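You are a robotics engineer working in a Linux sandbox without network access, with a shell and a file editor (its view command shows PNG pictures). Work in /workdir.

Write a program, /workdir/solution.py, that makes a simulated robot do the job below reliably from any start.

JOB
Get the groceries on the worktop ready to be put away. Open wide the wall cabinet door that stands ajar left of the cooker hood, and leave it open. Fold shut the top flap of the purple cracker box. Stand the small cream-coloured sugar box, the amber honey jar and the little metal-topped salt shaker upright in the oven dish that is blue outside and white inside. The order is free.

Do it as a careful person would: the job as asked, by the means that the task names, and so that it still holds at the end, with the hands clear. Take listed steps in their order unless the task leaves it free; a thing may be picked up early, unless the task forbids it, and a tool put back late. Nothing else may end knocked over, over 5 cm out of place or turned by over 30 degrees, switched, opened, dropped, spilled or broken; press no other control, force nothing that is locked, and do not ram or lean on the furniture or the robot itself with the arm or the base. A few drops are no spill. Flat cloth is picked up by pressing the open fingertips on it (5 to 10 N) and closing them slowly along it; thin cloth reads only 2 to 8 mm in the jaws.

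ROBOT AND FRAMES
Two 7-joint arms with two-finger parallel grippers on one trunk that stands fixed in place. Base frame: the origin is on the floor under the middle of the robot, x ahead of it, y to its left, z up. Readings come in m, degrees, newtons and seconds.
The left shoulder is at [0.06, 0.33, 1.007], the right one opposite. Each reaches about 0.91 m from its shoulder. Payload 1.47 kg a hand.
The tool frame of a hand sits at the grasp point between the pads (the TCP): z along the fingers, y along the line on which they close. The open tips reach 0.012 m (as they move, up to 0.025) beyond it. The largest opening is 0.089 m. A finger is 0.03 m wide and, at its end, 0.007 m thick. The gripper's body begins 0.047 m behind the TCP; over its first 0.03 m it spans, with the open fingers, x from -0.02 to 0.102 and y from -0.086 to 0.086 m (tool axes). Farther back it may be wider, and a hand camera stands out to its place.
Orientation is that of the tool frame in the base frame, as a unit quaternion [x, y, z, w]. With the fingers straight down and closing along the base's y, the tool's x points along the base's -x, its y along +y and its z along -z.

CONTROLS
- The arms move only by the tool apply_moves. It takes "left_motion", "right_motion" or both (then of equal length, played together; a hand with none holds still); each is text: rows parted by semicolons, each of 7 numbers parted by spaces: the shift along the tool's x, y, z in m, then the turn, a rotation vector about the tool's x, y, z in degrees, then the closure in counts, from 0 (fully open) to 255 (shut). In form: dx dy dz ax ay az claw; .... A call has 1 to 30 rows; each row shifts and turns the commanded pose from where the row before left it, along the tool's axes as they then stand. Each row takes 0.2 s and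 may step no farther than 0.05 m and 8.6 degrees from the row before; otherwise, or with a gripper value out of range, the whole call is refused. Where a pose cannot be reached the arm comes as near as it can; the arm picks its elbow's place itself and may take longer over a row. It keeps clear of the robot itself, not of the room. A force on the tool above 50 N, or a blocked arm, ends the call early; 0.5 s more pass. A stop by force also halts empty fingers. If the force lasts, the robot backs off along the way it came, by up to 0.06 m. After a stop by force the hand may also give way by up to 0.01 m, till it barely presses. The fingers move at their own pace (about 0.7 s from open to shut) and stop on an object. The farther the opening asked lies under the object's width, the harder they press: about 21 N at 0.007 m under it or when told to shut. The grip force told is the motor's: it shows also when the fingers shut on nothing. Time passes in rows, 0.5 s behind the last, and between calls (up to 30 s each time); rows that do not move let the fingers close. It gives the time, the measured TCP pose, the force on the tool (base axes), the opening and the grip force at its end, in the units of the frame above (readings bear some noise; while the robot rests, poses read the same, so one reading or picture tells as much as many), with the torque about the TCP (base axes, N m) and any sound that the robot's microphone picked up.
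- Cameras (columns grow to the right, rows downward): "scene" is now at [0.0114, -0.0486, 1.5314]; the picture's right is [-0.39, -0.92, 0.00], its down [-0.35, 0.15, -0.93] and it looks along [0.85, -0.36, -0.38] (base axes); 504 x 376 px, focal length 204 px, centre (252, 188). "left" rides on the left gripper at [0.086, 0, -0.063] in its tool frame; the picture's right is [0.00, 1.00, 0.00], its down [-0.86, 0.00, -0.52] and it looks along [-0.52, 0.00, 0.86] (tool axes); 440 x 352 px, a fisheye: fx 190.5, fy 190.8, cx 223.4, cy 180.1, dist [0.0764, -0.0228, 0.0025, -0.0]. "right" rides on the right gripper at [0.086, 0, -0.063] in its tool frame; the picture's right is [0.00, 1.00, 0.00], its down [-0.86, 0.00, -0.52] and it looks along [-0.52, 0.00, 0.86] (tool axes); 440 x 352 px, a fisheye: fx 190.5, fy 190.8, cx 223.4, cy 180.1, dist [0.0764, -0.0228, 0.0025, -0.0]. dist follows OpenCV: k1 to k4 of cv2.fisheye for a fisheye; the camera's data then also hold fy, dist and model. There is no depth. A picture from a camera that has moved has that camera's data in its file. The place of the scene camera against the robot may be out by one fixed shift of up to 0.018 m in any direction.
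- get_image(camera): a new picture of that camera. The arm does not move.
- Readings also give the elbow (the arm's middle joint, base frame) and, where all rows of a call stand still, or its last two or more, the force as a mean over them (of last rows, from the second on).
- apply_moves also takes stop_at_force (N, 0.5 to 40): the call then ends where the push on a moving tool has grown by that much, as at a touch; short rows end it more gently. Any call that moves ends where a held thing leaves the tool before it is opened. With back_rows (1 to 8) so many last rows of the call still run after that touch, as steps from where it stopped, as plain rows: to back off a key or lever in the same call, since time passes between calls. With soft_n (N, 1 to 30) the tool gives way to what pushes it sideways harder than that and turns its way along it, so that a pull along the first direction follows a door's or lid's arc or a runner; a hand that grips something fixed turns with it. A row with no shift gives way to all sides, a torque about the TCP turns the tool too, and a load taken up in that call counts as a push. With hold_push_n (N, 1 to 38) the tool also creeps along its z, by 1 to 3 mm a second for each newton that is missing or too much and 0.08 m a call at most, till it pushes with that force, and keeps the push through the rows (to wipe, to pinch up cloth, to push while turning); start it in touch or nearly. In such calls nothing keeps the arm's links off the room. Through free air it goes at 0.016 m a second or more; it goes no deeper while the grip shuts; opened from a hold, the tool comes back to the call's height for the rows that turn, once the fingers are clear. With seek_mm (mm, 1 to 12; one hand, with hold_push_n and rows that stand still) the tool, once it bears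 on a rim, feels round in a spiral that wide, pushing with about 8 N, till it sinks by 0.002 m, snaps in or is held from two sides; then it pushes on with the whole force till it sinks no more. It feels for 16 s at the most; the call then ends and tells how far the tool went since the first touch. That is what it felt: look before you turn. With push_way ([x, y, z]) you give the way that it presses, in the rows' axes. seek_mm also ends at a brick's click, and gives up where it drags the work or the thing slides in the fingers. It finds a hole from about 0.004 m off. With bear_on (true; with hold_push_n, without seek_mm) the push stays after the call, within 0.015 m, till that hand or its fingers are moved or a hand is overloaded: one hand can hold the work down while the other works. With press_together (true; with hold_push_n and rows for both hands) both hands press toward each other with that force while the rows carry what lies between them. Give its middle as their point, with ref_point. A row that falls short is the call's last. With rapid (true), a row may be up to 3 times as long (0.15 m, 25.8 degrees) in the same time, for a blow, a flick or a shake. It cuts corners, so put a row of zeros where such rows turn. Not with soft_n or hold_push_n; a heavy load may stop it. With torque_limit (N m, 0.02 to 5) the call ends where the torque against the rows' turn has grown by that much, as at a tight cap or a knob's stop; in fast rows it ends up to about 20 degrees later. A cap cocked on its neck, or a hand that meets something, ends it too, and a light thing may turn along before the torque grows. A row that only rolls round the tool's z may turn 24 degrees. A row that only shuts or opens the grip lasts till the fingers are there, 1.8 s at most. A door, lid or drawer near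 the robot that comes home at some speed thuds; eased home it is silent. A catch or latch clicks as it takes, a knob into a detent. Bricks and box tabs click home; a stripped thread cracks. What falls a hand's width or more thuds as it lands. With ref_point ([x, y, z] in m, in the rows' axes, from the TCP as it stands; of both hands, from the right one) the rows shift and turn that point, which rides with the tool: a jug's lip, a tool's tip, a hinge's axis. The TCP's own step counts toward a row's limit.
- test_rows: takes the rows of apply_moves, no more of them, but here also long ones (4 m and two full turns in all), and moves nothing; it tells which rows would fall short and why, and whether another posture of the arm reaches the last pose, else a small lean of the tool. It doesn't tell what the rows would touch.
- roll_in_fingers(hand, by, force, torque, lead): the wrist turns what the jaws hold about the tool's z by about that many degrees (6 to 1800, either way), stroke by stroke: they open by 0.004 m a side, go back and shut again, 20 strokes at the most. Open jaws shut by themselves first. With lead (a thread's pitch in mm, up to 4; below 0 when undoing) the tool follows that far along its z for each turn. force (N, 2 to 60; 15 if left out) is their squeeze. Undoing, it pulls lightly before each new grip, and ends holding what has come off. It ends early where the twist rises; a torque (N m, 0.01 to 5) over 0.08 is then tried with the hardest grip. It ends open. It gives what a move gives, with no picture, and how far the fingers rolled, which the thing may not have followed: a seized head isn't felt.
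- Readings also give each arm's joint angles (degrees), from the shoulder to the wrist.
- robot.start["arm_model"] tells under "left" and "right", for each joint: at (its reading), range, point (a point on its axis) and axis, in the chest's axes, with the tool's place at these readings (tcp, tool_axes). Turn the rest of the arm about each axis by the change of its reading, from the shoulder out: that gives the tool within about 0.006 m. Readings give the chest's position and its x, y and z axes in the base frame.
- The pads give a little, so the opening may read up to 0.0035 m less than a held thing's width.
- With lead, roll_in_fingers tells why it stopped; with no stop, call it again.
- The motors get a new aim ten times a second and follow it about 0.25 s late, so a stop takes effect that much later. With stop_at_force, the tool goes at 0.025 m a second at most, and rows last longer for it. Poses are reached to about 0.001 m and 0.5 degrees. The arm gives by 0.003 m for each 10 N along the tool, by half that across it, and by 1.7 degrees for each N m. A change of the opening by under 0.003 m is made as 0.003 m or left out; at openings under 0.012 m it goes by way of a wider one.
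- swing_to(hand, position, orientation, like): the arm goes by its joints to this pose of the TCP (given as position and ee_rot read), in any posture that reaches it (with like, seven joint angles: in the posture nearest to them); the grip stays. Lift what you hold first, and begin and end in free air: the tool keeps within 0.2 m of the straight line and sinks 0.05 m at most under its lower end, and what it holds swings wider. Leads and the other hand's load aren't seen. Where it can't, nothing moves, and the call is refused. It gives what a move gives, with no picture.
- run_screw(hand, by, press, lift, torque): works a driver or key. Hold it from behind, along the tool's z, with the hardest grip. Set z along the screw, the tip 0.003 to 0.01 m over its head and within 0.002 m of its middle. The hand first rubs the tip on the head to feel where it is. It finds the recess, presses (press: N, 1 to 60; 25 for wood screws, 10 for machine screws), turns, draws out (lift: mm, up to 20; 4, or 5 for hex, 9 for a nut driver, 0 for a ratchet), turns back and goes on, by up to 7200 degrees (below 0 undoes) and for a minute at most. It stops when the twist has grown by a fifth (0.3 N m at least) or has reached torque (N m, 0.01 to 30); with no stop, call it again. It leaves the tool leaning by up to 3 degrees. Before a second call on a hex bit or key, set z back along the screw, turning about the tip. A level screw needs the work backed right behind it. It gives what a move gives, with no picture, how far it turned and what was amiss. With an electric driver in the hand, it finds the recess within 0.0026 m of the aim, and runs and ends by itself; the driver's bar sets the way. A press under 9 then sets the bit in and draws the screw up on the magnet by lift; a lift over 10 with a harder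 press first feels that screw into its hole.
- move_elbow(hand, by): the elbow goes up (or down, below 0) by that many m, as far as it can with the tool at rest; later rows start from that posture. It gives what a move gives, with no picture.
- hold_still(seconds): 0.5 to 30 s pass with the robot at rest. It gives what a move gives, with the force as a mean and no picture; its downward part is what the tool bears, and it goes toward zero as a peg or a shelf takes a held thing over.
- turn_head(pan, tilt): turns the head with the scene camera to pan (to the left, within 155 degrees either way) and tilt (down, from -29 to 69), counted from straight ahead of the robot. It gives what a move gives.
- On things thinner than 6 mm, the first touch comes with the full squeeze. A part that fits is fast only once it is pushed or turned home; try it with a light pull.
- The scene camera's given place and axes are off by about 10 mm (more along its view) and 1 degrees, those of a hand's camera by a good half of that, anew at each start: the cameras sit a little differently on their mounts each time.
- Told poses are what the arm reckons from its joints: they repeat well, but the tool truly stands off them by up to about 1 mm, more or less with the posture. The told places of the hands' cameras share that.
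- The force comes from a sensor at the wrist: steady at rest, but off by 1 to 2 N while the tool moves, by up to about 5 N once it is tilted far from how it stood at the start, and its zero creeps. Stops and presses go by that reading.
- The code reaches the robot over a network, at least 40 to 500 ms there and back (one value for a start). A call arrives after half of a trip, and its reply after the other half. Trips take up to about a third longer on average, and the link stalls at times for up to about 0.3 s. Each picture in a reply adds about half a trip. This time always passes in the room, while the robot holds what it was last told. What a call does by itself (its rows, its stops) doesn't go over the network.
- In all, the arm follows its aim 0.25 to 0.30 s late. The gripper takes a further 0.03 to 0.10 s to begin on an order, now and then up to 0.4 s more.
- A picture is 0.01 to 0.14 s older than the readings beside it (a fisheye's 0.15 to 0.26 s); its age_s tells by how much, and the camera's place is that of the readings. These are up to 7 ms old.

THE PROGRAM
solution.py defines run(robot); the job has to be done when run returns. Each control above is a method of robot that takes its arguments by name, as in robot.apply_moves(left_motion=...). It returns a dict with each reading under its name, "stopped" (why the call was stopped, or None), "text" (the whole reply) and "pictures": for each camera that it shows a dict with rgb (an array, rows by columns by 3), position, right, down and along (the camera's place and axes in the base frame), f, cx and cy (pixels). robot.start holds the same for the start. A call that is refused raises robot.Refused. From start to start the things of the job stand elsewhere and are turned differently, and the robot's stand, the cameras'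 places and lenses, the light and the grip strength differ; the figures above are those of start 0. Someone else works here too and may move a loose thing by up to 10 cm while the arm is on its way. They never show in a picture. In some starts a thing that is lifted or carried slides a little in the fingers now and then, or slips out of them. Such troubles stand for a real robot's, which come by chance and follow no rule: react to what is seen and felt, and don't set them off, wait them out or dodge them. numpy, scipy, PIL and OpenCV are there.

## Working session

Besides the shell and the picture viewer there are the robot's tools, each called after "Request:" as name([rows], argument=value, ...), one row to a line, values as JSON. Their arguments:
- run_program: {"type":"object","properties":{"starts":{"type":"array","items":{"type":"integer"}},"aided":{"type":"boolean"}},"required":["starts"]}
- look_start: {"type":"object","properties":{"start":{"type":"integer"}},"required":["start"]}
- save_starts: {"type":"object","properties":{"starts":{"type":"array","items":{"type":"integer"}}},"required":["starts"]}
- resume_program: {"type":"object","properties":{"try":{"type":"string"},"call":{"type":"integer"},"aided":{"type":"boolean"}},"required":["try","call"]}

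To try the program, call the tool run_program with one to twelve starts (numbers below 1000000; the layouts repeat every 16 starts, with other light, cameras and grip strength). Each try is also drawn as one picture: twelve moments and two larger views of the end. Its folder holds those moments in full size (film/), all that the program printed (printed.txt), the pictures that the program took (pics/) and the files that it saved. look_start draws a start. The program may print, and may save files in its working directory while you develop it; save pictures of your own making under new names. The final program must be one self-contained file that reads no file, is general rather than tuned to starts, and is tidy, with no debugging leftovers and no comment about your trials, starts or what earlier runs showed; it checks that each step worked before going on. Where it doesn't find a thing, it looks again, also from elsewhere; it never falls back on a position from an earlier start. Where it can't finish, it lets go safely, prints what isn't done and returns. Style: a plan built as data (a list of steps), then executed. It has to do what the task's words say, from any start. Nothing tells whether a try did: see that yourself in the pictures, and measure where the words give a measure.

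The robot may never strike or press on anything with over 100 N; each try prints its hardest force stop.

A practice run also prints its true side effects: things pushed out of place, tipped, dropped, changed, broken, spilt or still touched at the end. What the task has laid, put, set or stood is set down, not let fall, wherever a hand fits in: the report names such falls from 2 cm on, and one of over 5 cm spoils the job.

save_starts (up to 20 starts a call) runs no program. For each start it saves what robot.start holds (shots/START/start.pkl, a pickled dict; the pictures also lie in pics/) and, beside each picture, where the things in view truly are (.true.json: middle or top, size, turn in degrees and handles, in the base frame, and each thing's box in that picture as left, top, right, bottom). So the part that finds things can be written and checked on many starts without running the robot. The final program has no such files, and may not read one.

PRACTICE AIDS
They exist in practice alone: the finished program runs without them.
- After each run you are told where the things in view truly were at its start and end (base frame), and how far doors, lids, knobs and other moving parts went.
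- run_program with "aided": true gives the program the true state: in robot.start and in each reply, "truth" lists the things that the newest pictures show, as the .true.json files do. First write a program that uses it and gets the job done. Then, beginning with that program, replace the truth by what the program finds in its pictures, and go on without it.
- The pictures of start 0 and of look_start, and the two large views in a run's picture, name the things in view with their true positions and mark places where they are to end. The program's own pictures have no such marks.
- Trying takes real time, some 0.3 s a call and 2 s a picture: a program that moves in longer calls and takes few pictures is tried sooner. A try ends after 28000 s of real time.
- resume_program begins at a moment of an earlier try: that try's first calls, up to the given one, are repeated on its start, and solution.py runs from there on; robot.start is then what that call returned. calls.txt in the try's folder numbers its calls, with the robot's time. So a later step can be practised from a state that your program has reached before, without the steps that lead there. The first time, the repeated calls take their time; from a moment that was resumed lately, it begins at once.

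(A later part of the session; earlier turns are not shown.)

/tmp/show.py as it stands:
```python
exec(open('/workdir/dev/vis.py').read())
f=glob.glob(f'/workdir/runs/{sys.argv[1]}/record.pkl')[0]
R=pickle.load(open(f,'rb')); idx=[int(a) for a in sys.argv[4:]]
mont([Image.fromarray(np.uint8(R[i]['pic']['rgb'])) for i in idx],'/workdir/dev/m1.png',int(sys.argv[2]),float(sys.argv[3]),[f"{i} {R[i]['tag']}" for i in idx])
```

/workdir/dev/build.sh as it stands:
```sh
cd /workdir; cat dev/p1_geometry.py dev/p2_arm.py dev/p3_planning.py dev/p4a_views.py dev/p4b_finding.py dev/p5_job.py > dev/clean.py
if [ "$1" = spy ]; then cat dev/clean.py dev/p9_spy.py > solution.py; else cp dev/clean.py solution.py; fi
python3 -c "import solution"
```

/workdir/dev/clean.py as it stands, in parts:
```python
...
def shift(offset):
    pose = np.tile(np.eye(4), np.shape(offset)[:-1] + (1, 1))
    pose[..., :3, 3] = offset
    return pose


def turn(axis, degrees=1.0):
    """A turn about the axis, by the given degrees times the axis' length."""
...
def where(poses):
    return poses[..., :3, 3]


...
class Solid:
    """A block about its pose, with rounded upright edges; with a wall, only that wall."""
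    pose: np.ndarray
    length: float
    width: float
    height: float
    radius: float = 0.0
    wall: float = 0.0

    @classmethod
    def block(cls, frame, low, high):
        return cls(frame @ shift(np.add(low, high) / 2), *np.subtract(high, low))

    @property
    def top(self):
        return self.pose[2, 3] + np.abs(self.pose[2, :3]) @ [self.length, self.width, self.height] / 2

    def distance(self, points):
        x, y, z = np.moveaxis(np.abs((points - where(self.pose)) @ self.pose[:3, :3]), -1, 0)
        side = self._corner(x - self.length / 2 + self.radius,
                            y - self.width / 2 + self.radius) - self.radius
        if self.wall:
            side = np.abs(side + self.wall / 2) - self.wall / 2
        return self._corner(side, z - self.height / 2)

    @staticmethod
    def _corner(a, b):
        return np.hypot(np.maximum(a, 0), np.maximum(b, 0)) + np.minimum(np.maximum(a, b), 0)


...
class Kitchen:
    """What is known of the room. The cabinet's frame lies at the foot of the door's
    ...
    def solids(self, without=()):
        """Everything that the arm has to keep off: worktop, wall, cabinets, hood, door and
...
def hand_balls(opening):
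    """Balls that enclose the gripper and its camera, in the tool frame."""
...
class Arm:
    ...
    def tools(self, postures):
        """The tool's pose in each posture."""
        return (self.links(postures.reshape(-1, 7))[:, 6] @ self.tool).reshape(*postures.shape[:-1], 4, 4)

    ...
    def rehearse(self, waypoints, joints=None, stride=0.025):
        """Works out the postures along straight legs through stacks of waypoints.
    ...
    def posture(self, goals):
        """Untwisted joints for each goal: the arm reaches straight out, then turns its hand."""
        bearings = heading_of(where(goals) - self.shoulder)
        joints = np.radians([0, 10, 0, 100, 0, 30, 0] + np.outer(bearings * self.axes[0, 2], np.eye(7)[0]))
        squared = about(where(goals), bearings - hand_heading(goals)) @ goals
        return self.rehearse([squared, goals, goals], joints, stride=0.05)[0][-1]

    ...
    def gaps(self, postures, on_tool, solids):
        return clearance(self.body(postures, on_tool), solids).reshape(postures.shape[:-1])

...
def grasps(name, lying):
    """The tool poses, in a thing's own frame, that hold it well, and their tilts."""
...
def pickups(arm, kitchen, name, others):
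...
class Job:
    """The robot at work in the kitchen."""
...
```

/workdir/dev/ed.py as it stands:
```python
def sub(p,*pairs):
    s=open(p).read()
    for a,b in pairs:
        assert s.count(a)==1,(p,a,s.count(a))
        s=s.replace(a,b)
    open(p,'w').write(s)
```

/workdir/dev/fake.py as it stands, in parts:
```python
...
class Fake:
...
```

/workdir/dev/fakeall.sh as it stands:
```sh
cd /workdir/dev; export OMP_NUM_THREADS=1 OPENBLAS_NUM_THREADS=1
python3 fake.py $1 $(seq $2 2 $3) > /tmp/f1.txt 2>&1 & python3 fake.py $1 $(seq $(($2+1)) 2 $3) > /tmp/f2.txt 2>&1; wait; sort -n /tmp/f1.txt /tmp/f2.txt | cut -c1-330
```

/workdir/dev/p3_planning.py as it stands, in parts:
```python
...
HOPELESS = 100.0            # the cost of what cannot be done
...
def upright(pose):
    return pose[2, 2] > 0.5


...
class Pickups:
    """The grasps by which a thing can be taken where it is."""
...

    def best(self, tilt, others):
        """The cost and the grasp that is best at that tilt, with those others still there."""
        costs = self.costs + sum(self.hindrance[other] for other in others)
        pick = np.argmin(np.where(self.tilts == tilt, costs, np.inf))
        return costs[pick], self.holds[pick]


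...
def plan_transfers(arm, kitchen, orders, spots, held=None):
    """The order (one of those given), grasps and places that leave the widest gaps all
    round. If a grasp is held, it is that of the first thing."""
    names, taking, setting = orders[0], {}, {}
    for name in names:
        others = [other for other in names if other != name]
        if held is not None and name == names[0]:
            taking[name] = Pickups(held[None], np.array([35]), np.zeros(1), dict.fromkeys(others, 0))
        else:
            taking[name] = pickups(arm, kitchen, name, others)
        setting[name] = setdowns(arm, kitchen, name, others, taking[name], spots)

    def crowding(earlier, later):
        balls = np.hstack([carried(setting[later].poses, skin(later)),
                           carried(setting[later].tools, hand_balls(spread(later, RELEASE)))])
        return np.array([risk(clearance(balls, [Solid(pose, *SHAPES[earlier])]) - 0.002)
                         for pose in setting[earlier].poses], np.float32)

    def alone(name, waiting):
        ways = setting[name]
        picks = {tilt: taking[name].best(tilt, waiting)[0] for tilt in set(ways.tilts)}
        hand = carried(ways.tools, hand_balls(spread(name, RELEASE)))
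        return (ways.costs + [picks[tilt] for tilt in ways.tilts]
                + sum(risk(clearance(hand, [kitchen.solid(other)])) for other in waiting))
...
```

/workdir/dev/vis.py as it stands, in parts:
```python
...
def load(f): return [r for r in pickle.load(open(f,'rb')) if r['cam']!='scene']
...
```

```bash
cd /workdir/dev; export OMP_NUM_THREADS=1 OPENBLAS_NUM_THREADS=1; sh build.sh; grep -v "assess\[\|flap" ../runs/023_start205/log.txt | cut -c1-150 | grep "honey" | sed -n '/DROPPED/,$p' | head -12; cat > /tmp/o2.py <<'E'
import sys,pickle,numpy as np
sys.path.insert(0,'/workdir/dev'); import clean as S, fake
np.set_printoptions(precision=3,suppress=True,linewidth=200)
R=pickle.load(open('/workdir/runs/023_start205/record.pkl','rb'))
k=S.Kitchen(**R[-1]['kitchen']); f=fake.Fake(k); arm=S.Job(f).right
p=k.things[S.HONEY]; print(S.where(p),p[:3,2])
for flip in (np.eye(4),S.turn(S.X,180)):
    kk=S.replace(k,things={**k.things,S.HONEY:p@flip})
    holds,tilts=S.grasps(S.HONEY,True); tools=p@flip@holds
    before=tools@S.shift(-.09*S.Z); postures,able=arm.rehearse([before,tools,S.shift(.04*S.Z)@tools],arm.posture(before))
    sol=k.solids([S.HONEY]); t=S.pickups(arm,kk,S.HONEY,[])
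    for i in range(len(tilts)):
        if tools[i,2,2]<0: print(tilts[i],tools[i,:3,2],able[i],'%.2f'%t.costs[i],np.array([arm.gaps(postures[:,i:i+1],S.hand_balls(.089),[s]).min() for s in sol])[[0,5,6,7,8,9,10,11]])
print(len(sol),list(k.things))
E
python3 /tmp/o2.py; python3 /tmp/show.py 023_start205 3 1 25 26 27
```

```text
DROPPED honey jar row 4
      truth honey jar [0.572, -0.225, 0.98] -> [0.621, -0.196, 0.967] tilt 60
Setback in trying to stand the honey jar in the oven dish: dropped on purpose.
  search[23] honey jar   [ 0.623 -0.188] q0.58 s2.5 x0.808 err [ 2  8 -2] WRONG STANCE
  search[23] honey jar   [ 0.632 -0.191] LYING q0.72 s2.6 x1.104 err [ 11   5 -17]
  locate[25] honey jar   [ 0.618 -0.192] LYING q0.77 s1.8 x3.629 err [ -3   4 -17]
Setback in trying to stand the honey jar in the oven dish: there is no way to bring the honey jar into the dish.
  search[33] honey jar   [ 0.622 -0.188] q0.58 s2.6 x0.816 err [ 1  8 -2] WRONG STANCE
  search[33] honey jar   [ 0.63  -0.191] LYING q0.71 s2.7 x1.151 err [  9   5 -17]
  locate[34] honey jar   [ 0.614 -0.197] LYING q0.68 s0.8 x1.027 err [ -7  -1 -17]
  search[42] honey jar   [ 0.622 -0.187] q0.58 s2.6 x0.814 err [ 1  9 -2] WRONG STANCE
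  search[42] honey jar   [ 0.632 -0.194] LYING q0.72 s2.6 x1.123 err [ 11   2 -17]
[ 0.64  -0.187  0.95 ] [0.906 0.424 0.   ]
35 [-0.742 -0.347 -0.574] False 325.00 [-0.036 -0.023 -0.021 -0.     0.111  0.205 -0.004  0.064]
45 [-0.64  -0.3   -0.707] False 325.00 [-0.012 -0.023 -0.013  0.017  0.135  0.217  0.019  0.097]
55 [-0.519 -0.243 -0.819] False 300.04 [ 0.012 -0.026  0.006  0.038  0.126  0.228  0.012  0.102]
65 [-0.383 -0.179 -0.906] False 300.03 [ 0.016 -0.028  0.011  0.056  0.093  0.238  0.004  0.092]
-65 [-0.383 -0.179 -0.906] False 300.12 [ 0.014 -0.013  0.009  0.055  0.129  0.221  0.006  0.104]
-55 [-0.519 -0.243 -0.819] False 300.12 [ 0.013 -0.015  0.011  0.041  0.145  0.195  0.018  0.099]
-45 [-0.64  -0.3   -0.707] False 325.06 [-0.003 -0.02   0.017  0.011  0.124  0.159 -0.028  0.057]
-35 [-0.742 -0.347 -0.574] False 325.04 [-0.01  -0.026  0.006  0.031  0.092  0.135 -0.058  0.031]
35 [ 0.742  0.347 -0.574] False 225.06 [-0.085 -0.014  0.015  0.036  0.212  0.299  0.048  0.149]
45 [ 0.64   0.3   -0.707] True 125.03 [-0.001 -0.013  0.015  0.038  0.211  0.296  0.045  0.148]
55 [ 0.519  0.243 -0.819] False 225.07 [-0.146 -0.013  0.016  0.043  0.208  0.292  0.038  0.146]
65 [ 0.383  0.179 -0.906] True 100.08 [ 0.022 -0.014  0.016  0.048  0.208  0.288  0.032  0.146]
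-65 [ 0.383  0.179 -0.906] True 100.01 [ 0.022 -0.014  0.016  0.048  0.163  0.288  0.032  0.132]
-55 [ 0.519  0.243 -0.819] True 100.02 [ 0.022 -0.013  0.016  0.043  0.182  0.292  0.038  0.146]
-45 [ 0.64   0.3   -0.707] True 100.04 [ 0.021 -0.013  0.015  0.038  0.203  0.296  0.045  0.148]
-35 [ 0.742  0.347 -0.574] True 100.12 [ 0.021 -0.014  0.015  0.036  0.212  0.299  0.048  0.149]
12 ['oven dish', 'cracker box', 'sugar box', 'salt shaker', 'honey jar']
```

View /workdir/dev/m1.png

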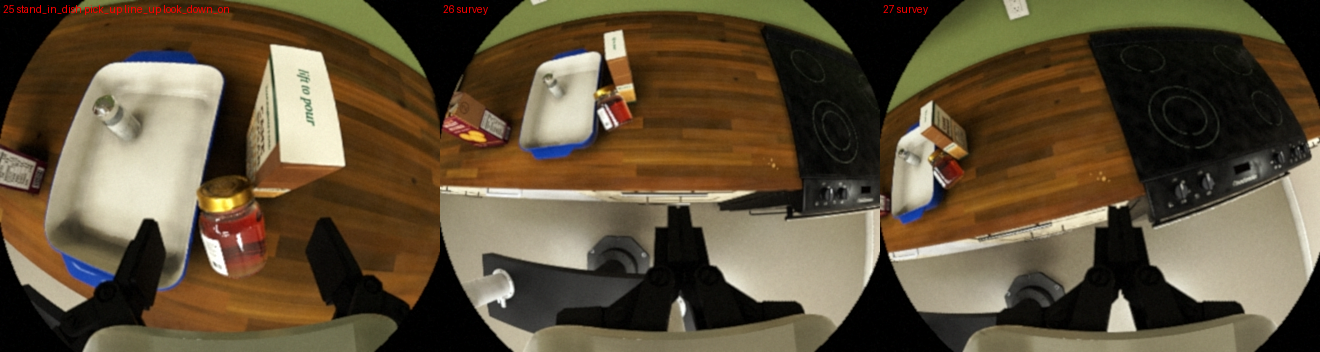

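```bash
cd /workdir/dev; python3 - <<'E'
from ed import sub
sub('p3_planning.py',
('''    def best(self, tilt, others):
''','''    @classmethod
    def granted(cls, holds, tilts):
        """Grasps that are simply taken to be at hand."""
        return cls(holds, tilts, np.zeros(len(tilts)), {})

    def best(self, tilt, others):
'''),
('''sum(self.hindrance[other] for other in others)''','''sum(self.hindrance.get(other, 0) for other in others)'''),
('''    round. If a grasp is held, it is that of the first thing."""
''','''    round. If a grasp is held, it is that of the first thing. Room is kept even for a later
    thing that has yet to be stood up or brought within reach."""
'''),
('''        if held is not None and name == names[0]:
            taking[name] = Pickups(held[None], np.array([35]), np.zeros(1), dict.fromkeys(others, 0))
        else:
            taking[name] = pickups(arm, kitchen, name, others)
''','''        taking[name] = pickups(arm, kitchen, name, others)
        if name == names[0]:
            if held is not None:
                taking[name] = Pickups.granted(held[None], np.array([35]))
        elif not upright(kitchen.things[name]) or taking[name].costs.min() >= HOPELESS:
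            taking[name] = Pickups.granted(*grasps(name, lying=False))
'''))
E
sh build.sh; sh fakeall.sh plain 0 15 | cut -c1-150; sh fakeall.sh fall 0 63 | grep -c . ; sort -n /tmp/f1.txt /tmp/f2.txt | grep "NOT DONE\|Error\|FAKE" | cut -c1-260
```

```text
0  254s/23s hon t35 h5, sal t35 h-32, sug t30 h44 lean 0 | 
1  250s/22s hon t35 h-9, sal t35 h-44, sug t30 h23 lean 0 | 
2  250s/25s hon t35 h17, sal t35 h16, sug t40 h17 lean 0 | 
3  248s/24s hon t35 h1, sal t35 h-16, sug t30 h35 lean 0 | 
4  246s/23s hon t20 h-51, sal t20 h-32, sug t40 h-33 lean 0 | 
5  252s/24s sal t35 h9, hon t35 h5, sug t30 h-97 lean 0 | 
6  254s/26s sal t35 h-37, sug t30 h63, hon t35 h20 lean 4 | 
7  263s/24s sug t50 h-22, sal t45 h1, hon t35 h17 lean 0 | 
8  265s/24s hon t35 h10, sal t35 h1, sug t40 h1 lean 0 | 
9  257s/24s sal t35 h37, hon t35 h15, sug t40 h-91 lean 0 | 
10  251s/23s hon t20 h68, sal t20 h-34, sug t40 h5 lean 0 | 
11  263s/26s hon t55 h36, sal t35 h-71, sug t40 h-56 lean 0 | 
12  254s/23s hon t45 h-3, sal t35 h-9, sug t40 h-48 lean 0 | 
13  262s/27s sal t35 h12, hon t35 h59, sug t40 h13 lean 0 | 
14  256s/24s hon t35 h-27, sal t35 h-61, sug t40 h-22 lean 0 | 
15  250s/22s hon t35 h45, sal t35 h-10, sug t40 h-7 lean 0 | 
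Still running in the background as job /tmp/bash_jobs.1000/e408889e334d (pid 7388).
```

```bash
cat /tmp/bash_jobs.1000/e408889e334d/stdout | tail -20; ls /tmp/bash_jobs.1000/e408889e334d; grep -hE "NOT DONE|Error" /tmp/f1.txt /tmp/f2.txt | head -20; ps aux | grep -c "fake"; cd /workdir; wc -l solution.py; diff solution.py dev/clean.py && echo same
```

```text
0  254s/23s hon t35 h5, sal t35 h-32, sug t30 h44 lean 0 | 
1  250s/22s hon t35 h-9, sal t35 h-44, sug t30 h23 lean 0 | 
2  250s/25s hon t35 h17, sal t35 h16, sug t40 h17 lean 0 | 
3  248s/24s hon t35 h1, sal t35 h-16, sug t30 h35 lean 0 | 
4  246s/23s hon t20 h-51, sal t20 h-32, sug t40 h-33 lean 0 | 
5  252s/24s sal t35 h9, hon t35 h5, sug t30 h-97 lean 0 | 
6  254s/26s sal t35 h-37, sug t30 h63, hon t35 h20 lean 4 | 
7  263s/24s sug t50 h-22, sal t45 h1, hon t35 h17 lean 0 | 
8  265s/24s hon t35 h10, sal t35 h1, sug t40 h1 lean 0 | 
9  257s/24s sal t35 h37, hon t35 h15, sug t40 h-91 lean 0 | 
10  251s/23s hon t20 h68, sal t20 h-34, sug t40 h5 lean 0 | 
11  263s/26s hon t55 h36, sal t35 h-71, sug t40 h-56 lean 0 | 
12  254s/23s hon t45 h-3, sal t35 h-9, sug t40 h-48 lean 0 | 
13  262s/27s sal t35 h12, hon t35 h59, sug t40 h13 lean 0 | 
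14  256s/24s hon t35 h-27, sal t35 h-61, sug t40 h-22 lean 0 | 
15  250s/22s hon t35 h45, sal t35 h-10, sug t40 h-7 lean 0 | 
pid
stderr
stdout
waiter
4
1687 solution.py
same
```

```bash
ps aux | grep fake | head; cat /tmp/bash_jobs.1000/e408889e334d/stderr | tail; wc -l /tmp/f1.txt /tmp/f2.txt; tail -5 /tmp/f1.txt /tmp/f2.txt; cat /workdir/dev/fakeall.sh
```

```text
agent     7405  0.0  0.1   5260  4216 ?        S    13:55   0:00 sh fakeall.sh fall 0 63
agent     7455  0.0  0.0   4320  2648 ?        S    14:02   0:00 grep fake
  12 /tmp/f1.txt
  12 /tmp/f2.txt
  24 total
cd /workdir/dev; export OMP_NUM_THREADS=1 OPENBLAS_NUM_THREADS=1
python3 fake.py $1 $(seq $2 2 $3) > /tmp/f1.txt 2>&1 & python3 fake.py $1 $(seq $(($2+1)) 2 $3) > /tmp/f2.txt 2>&1; wait; sort -n /tmp/f1.txt /tmp/f2.txt | cut -c1-330tail: option used in invalid context -- 5
```

```bash
cd /workdir; sed -n 1,420p solution.py
```

```text
"""Gets the groceries on the worktop ready to be put away.

The hand cameras survey the kitchen, a list of steps is drawn up from what they
find, and each step is carried out, checked and, if need be, tried again.

Lengths are in metres and angles in degrees (the joints' in radians). A pose is a
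4 x 4 matrix in the base frame; most functions also take stacks of poses.
"""
import itertools
from contextlib import suppress
from dataclasses import dataclass, field, replace
from functools import lru_cache, partial
from typing import Callable

import cv2
import numpy as np
from scipy.optimize import least_squares
from scipy.spatial.transform import Rotation

# ------------------------------------------------------------------ dimensions

WORKTOP = 0.915             # height of the worktop
CABINET_BOTTOM = 1.467      # height of the wall cabinets' underside
FRONT_EDGE, WALL, HOB_EDGE = -0.280, 0.417, 0.006   # the worktop's edges, from the door's hinge
DOOR_WIDTH, DOOR_THICKNESS, DOOR_STOP = 0.375, 0.019, 100
AJAR = (12, 24, 36)         # the door is taken to fill these angles till it is measured
DISH_FLOOR = WORKTOP + 0.006
DISH_ROOM = np.array([0.128, 0.088])    # half sizes of the dish's flat floor
FULL_OPENING = 0.089

SUGAR, HONEY, SALT = "sugar box", "honey jar", "salt shaker"
DISH, CRACKERS = "oven dish", "cracker box"
GROCERIES = (SALT, HONEY, SUGAR)
SHAPES = {                  # length, width, height and corner radius
    SUGAR: (0.090, 0.039, 0.171, 0.0),
    HONEY: (0.070, 0.070, 0.099, 0.035),
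    SALT: (0.042, 0.042, 0.088, 0.021),
    DISH: (0.300, 0.220, 0.060, 0.030),
    CRACKERS: (0.064, 0.150, 0.211, 0.0),
}


class Setback(Exception):
    """A step did not go as planned; it may be tried again."""


class NoWay(Setback):
    """As things stand, the arm cannot get there."""


# -------------------------------------------------------------------- geometry

X, Y, Z = np.eye(3)


def unit(vectors):
    return vectors / np.maximum(np.linalg.norm(vectors, axis=-1, keepdims=True), 1e-12)


def grid(*axes):
    """Every combination of the axes' values, as one flat array per axis."""
    return [values.ravel() for values in np.meshgrid(*axes, indexing="ij")]


def vector(x, y, z):
    return np.stack(np.broadcast_arrays(x, y, z), axis=-1).astype(float)


def shift(offset):
    pose = np.tile(np.eye(4), np.shape(offset)[:-1] + (1, 1))
    pose[..., :3, 3] = offset
    return pose


def turn(axis, degrees=1.0):
    """A turn about the axis, by the given degrees times the axis' length."""
    rotvec = np.radians(degrees)[..., None] * axis
    pose = shift(np.zeros(rotvec.shape))
    matrices = Rotation.from_rotvec(rotvec.reshape(-1, 3)).as_matrix()
    pose[..., :3, :3] = matrices.reshape(rotvec.shape + (3,))
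    return pose


def turn_of(poses):
    """The rotation vectors of the poses, in degrees."""
    rotations = Rotation.from_matrix(poses[..., :3, :3].reshape(-1, 3, 3))
    return np.degrees(rotations.as_rotvec()).reshape(poses.shape[:-2] + (3,))


def where(poses):
    return poses[..., :3, 3]


def apply(poses, points):
    return points @ np.swapaxes(poses[..., :3, :3], -1, -2) + where(poses)[..., None, :]


def heading_of(vectors):
    return np.degrees(np.arctan2(vectors[..., 1], vectors[..., 0]))


def about(point, degrees):
    """A turn about the upright line through the point."""
    return shift(point) @ turn(Z, degrees) @ shift(-point)


def hand_heading(tools):
    return heading_of(np.cross(Z, tools[..., :3, 1]))


def tool_pose(position, heading, tilt):
    """Fingers tilted from straight down towards the heading, the camera above them."""
    return shift(position) @ turn(Z, heading) @ turn(-Y, tilt) @ turn(X, 180)


def between(start, end, share):
    """The pose that lies that share of the straight way from the start to the end."""
    return (shift((where(end) - where(start)) * share) @ start
            @ turn(turn_of(np.linalg.inv(start) @ end) * share))


def leg(start, end, stride, twist):
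    """Poses along the straight way to the end, at most a stride and a twist apart."""
    step = np.linalg.inv(start) @ end
    count = int(np.ceil(max(np.linalg.norm(where(step), axis=-1).max() / stride,
                            np.linalg.norm(turn_of(step), axis=-1).max() / twist, 1)))
    return [between(start, end, (index + 1) / count) for index in range(count)]


def rounded_outline(length, width, radius, spacing):
    """Points round a rectangle with rounded corners, and their outward normals."""
    points, normals = [], []
    for quarter, (along, across) in enumerate([(length, width), (width, length)] * 2):
        straight = across - 2 * radius
        offsets = (np.arange(n := int(np.ceil(straight / spacing))) + 0.5) / max(n, 1) - 0.5
        angles = (np.arange(m := int(np.ceil(1.6 * radius / spacing))) + 0.5) / max(m, 1)
        arc = vector(np.cos(angles * np.pi / 2), np.sin(angles * np.pi / 2), 0)
        corner = np.array([along / 2 - radius, straight / 2, 0])
        quadrant = turn(Z, 90 * quarter)
        points.append(apply(quadrant, np.vstack([vector(along / 2, offsets * straight, 0),
                                                 corner + radius * arc])))
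        normals.append(apply(quadrant, np.vstack([np.tile(X, (n, 1)), arc])))
    return np.vstack(points), np.vstack(normals)


@dataclass
class Solid:
    """A block about its pose, with rounded upright edges; with a wall, only that wall."""
    pose: np.ndarray
    length: float
    width: float
    height: float
    radius: float = 0.0
    wall: float = 0.0

    @classmethod
    def block(cls, frame, low, high):
        return cls(frame @ shift(np.add(low, high) / 2), *np.subtract(high, low))

    @property
    def top(self):
        return self.pose[2, 3] + np.abs(self.pose[2, :3]) @ [self.length, self.width, self.height] / 2

    def distance(self, points):
        x, y, z = np.moveaxis(np.abs((points - where(self.pose)) @ self.pose[:3, :3]), -1, 0)
        side = self._corner(x - self.length / 2 + self.radius,
                            y - self.width / 2 + self.radius) - self.radius
        if self.wall:
            side = np.abs(side + self.wall / 2) - self.wall / 2
        return self._corner(side, z - self.height / 2)

    @staticmethod
    def _corner(a, b):
        return np.hypot(np.maximum(a, 0), np.maximum(b, 0)) + np.minimum(np.maximum(a, b), 0)


def clearance(balls, solids):
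    """The least gap between balls (..., n, 4: centre and radius) and the solids."""
    gaps = [(solid.distance(balls[..., :3]) - balls[..., 3]).min(axis=-1) for solid in solids]
    return np.min(gaps, axis=0)


def carried(poses, balls):
    """Balls that ride with the poses."""
    centres = apply(poses, balls[:, :3])
    return np.concatenate([centres, np.broadcast_to(balls[:, 3:], centres[..., :1].shape)], -1)


def skin(name):
    """A thing's sides as balls of no size, in its own frame."""
    length, width, height, radius = SHAPES[name]
    ring = rounded_outline(length, width, max(radius, 0.001), 0.02)[0]
    points = np.vstack([ring + level * Z for level in np.linspace(-height / 2, height / 2, 5)])
    return np.column_stack([points, np.zeros(len(points))])


def standing(name, x, y, yaw=0.0, floor=WORKTOP):
    """The pose of a thing's middle when it stands upright."""
    return shift(vector(x, y, floor + SHAPES[name][2] / 2)) @ turn(Z, yaw)


@dataclass
class Kitchen:
    """What is known of the room. The cabinet's frame lies at the foot of the door's
    hinge, with x into the wall and y along the front."""
    things: dict = field(default_factory=dict)
    cabinet: np.ndarray = None
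    door_angle: float = None
    flap_angle: float = 60.0

    def door(self, angle):
        return self.cabinet @ turn(Z, angle)

    def solid(self, name):
        return Solid(self.things[name], *SHAPES[name])

    def floor(self, places):
        """The height at which a thing would stand there."""
        if DISH not in self.things:
            return np.full(places.shape[:-1], WORKTOP)
        inside = self.solid(DISH).distance(places * [1, 1, 0] + Z * DISH_FLOOR) < 0
        return np.where(inside, DISH_FLOOR, WORKTOP)

    def solids(self, without=()):
        """Everything that the arm has to keep off: worktop, wall, cabinets, hood, door and
        things. Till the cabinet is found, that is all the space where it might hang."""
        solids = [Solid.block(np.eye(4), (0.22, -2, 0), (2, 2, WORKTOP))]
        if self.cabinet is None:
            return [*solids, Solid.block(np.eye(4), (0.335, -2, CABINET_BOTTOM), (2, 2, 3))]
        solids += [Solid.block(self.cabinet, (WALL - 0.03, -2, -1), (2, 2, 1)),
                   Solid.block(self.cabinet, (-0.045, 0, 0), (1, 2, 1)),
                   Solid.block(self.cabinet, (-0.19, -0.8, 0.04), (1, -0.05, 1))]
        if "door" not in without:
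            solids += [Solid.block(self.door(angle), (-0.045, 0, 0), (DOOR_THICKNESS, DOOR_WIDTH, 0.8))
                       for angle in (AJAR if self.door_angle is None else [self.door_angle])]
        for name, pose in self.things.items():
            if name in without:
                continue
            length, width, height, radius = SHAPES[name]
            if name == DISH:
                solids += [Solid(pose, length, width, height, radius, wall=0.012),
                           Solid(pose @ shift(-Z * height / 2), length, width,
                                 2 * (DISH_FLOOR - WORKTOP), radius)]
                solids += [Solid(pose @ shift([0.162 * end, 0, 0.025]), 0.026, 0.12, 0.01)
                           for end in (-1, 1)]
            elif name == CRACKERS:
                flap = length * np.sin(np.radians(min(self.flap_angle, 90)))
                solids.append(Solid(pose @ shift(Z * flap / 2), length, width, height + flap))
            else:
                solids.append(self.solid(name))
        return solids


# ------------------------------------------------------------------------ arms

# Balls that enclose the right arm with all joints at zero: the joint that moves
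# them last, their place from the shoulder and their radius.
ARM_BALLS = np.array([
    (1, 0, 0, 0.14, 0.070), (2, 0.01, 0, 0.22, 0.060), (2, 0.052, 0.01, 0.293, 0.060),
    (3, 0.052, -0.085, 0.293, 0.060), (3, 0.015, -0.075, 0.36, 0.052),
    (3, -0.025, -0.05, 0.42, 0.052), (3, -0.025, 0, 0.43, 0.050),
    (4, -0.025, 0, 0.49, 0.045), (4, -0.025, -0.05, 0.56, 0.042),
    (4, -0.025, -0.072, 0.635, 0.048), (4, -0.025, -0.01, 0.635, 0.046),
    (5, -0.03, 0.04, 0.635, 0.050), (5, -0.101, 0.01, 0.635, 0.054), (5, -0.101, 0, 0.69, 0.043)])
REACH = 0.640               # shoulder to wrist, a little short of a stretched arm
WRIST = (0.076, -0.247)     # the wrist's centre, beside and along the tool's axis


def fingertip(opening):
    """How far the fingertips stand out beyond the TCP."""
    return 0.025 - 0.013 * (opening / FULL_OPENING) ** 2.5


def fingertip_on(pose):
    """The tool pose that brings the shut fingertips' lower corner to the pose."""
    return pose @ shift([0.015 * np.clip(10 * pose[2, 0], -1, 1), 0, -fingertip(0)])


def hand_balls(opening):
    """Balls that enclose the gripper and its camera, in the tool frame."""
    tip, pad = fingertip(opening), opening / 2
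    balls = [(0, 0, -0.15, 0.041), (0.088, 0, -0.068, 0.026), (0.058, 0, -0.1, 0.016),
             (-0.042, 0, -0.105, 0.028), (0, 0, -0.069, 0.022)]
    for side in (-1, 1):
        balls += [(0, side * 0.022, -0.112, 0.038), (0, side * 0.035, -0.069, 0.022),
                  (0, side * (0.03 + 0.8 * pad), tip - 0.066, 0.02),
                  (0, side * (pad + 0.011), tip - 0.044, 0.015)]
        for x in (-0.01, 0, 0.01):
            balls += [(x, side * (pad + 0.003), tip - 0.005, 0.006),
                      (0.8 * x, side * (pad + 0.005), tip - 0.021, 0.008)]
    return np.array(balls)


class Arm:
    """One arm: its readings, its kinematics and its moves."""

    def __init__(self, robot, hand):
        self.robot, self.hand, self.reading, self.claw = robot, hand, robot.start, 0
        self.mount = None           # the camera's true pose against the told one, once known
        model = robot.start["arm_model"][hand]
        chest = shift(robot.start["chest position"])
        chest[:3, :3] = np.transpose(robot.start["chest axes"])
        self.points = apply(chest, np.array(model["point"]))
        self.axes = unit(np.array(model["axis"]) @ chest[:3, :3].T)
        self.rest, self.limits = np.radians(model["at"]), np.radians(model["range"]).T
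        tool = shift(model["tcp"])
        tool[:3, :3] = Rotation.from_matrix(np.transpose(model["tool_axes"])).as_matrix()
        self.tool, self.shoulder = chest @ tool, self.points[0]
        upright = np.linalg.inv(self.links(np.zeros((1, 7)))[0])
        mirror = [1, 1 if hand == "right" else -1, 1]
        self.balls = [(int(link), carried(upright[int(link)] @ shift(self.shoulder),
                                          np.array([[*np.multiply(place, mirror), radius]])))
                      for link, *place, radius in ARM_BALLS]

    def read(self, name):
        return np.array(self.reading[f"{self.hand}_{name}"])

    @property
    def pose(self):
        pose = shift(self.read("position"))
        pose[:3, :3] = Rotation.from_quat(self.read("ee_rot")).as_matrix()
        return pose

    @property
    def joints(self):
        return np.radians(self.read("joint angles"))

    @property
    def opening(self):
        return float(self.read("opening"))

    @property
    def holding(self):
        """Whether the fingers press on something."""
        return self.opening > 0.02 and self.read("grasp_force") > 4

    def spare_reach(self, tools):
        """How much farther the arm could stretch with its tool in these poses."""
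        x, y, z = np.moveaxis(apply(np.linalg.inv(tools), self.shoulder[None])[..., 0, :], -1, 0)
        return REACH - np.hypot(np.hypot(x, y) - WRIST[0], z - WRIST[1])

    def links(self, joints):
        """How each link has moved from where it rests, for joints (n, 7)."""
        moves = turn(self.axes, np.degrees(joints - self.rest))
        moves[..., :3, 3] = self.points - np.einsum("njab,jb->nja", moves[..., :3, :3], self.points)
        for joint in range(1, 7):
            moves[:, joint] = moves[:, joint - 1] @ moves[:, joint]
        return moves

    def tools(self, postures):
        """The tool's pose in each posture."""
        return (self.links(postures.reshape(-1, 7))[:, 6] @ self.tool).reshape(*postures.shape[:-1], 4, 4)

    def _follow(self, joints, goals):
        """The least joint motion that brings the tool to nearby goals, as the arm does it."""
        for _ in range(3):
            links = self.links(joints)
            tool = links[:, 6] @ self.tool
            axes = np.einsum("njab,jb->nja", links[..., :3, :3], self.axes)
            points = np.einsum("njab,jb->nja", links[..., :3, :3], self.points) + where(links)
            jacobian = np.concatenate([np.cross(axes, where(tool)[:, None] - points), axes], -1)
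            error = np.hstack([where(goals) - where(tool),
                               np.radians(turn_of(goals @ np.linalg.inv(tool)))])
            normal = np.swapaxes(jacobian, 1, 2) @ jacobian + 2e-5 * np.eye(6)
            change = (jacobian @ np.linalg.solve(normal, error[..., None]))[..., 0]
            joints = joints + change * 0.4 / np.maximum(np.abs(change).max(1, keepdims=True), 0.4)
        stretch = np.linalg.norm(points[:, 5] - self.shoulder, axis=-1)
        slack = np.minimum(joints - self.limits[0], self.limits[1] - joints).min(axis=1)
        return joints, (np.abs(error).max(axis=1) < 0.003) & (stretch < REACH) & (slack > 0.05)

    def rehearse(self, waypoints, joints=None, stride=0.025):
        """Works out the postures along straight legs through stacks of waypoints.
        Returns them (steps, n, 7) and which of the n ways the arm can go."""
        waypoints = np.broadcast_arrays(*[pose.reshape(-1, 4, 4) for pose in waypoints])
        joints = np.broadcast_to(self.joints if joints is None else joints, (len(waypoints[0]), 7))
        postures, able = [], True
        for start, end in zip([self.tools(joints), *waypoints], waypoints):
            for goals in leg(start, end, stride, 300 * stride):
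                joints, reached = self._follow(joints, goals)
                postures.append(joints)
                able = able & reached
        return np.array(postures), able

    def posture(self, goals):
        """Untwisted joints for each goal: the arm reaches straight out, then turns its hand."""
        bearings = heading_of(where(goals) - self.shoulder)
        joints = np.radians([0, 10, 0, 100, 0, 30, 0] + np.outer(bearings * self.axes[0, 2], np.eye(7)[0]))
        squared = about(where(goals), bearings - hand_heading(goals)) @ goals
        return self.rehearse([squared, goals, goals], joints, stride=0.05)[0][-1]

    def body(self, postures, on_tool):
        """The balls that enclose the arm in each posture, with those on its tool."""
        links = self.links(postures.reshape(-1, 7))
        balls = [carried(links[:, link], ball) for link, ball in self.balls]
        return np.concatenate([*balls, carried(links[:, 6] @ self.tool, on_tool)], axis=1)

    def gaps(self, postures, on_tool, solids):
        return clearance(self.body(postures, on_tool), solids).reshape(postures.shape[:-1])

    def _call(self, control, **arguments):
        """Tells whether the call ended at a touch that it was feeling for; any other stop
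        is a setback."""
        try:
            self.reading = control(**arguments)
        except self.robot.Refused as refusal:
            raise Setback(f"a call was refused ({refusal})") from refusal
        stopped = self.reading["stopped"]
        if stopped and not ("stop_at_force" in arguments and "force" in stopped):
            raise Setback(f"the {self.hand} arm was stopped: {stopped}")
        return bool(stopped)

    def _send(self, rows, **options):
        text = "; ".join(" ".join(f"{value:.5f}" for value in row) + f" {self.claw}" for row in rows)
        return self._call(self.robot.apply_moves, **{f"{self.hand}_motion": text}, **options)

    def move(self, *waypoints, stride=0.03, feel=None):
        """Goes straight through the waypoints, a stride per row. With feel, it stops
        at a push of that many newtons and tells whether there was one."""
        poses = [self.pose]
        for waypoint in waypoints:
```

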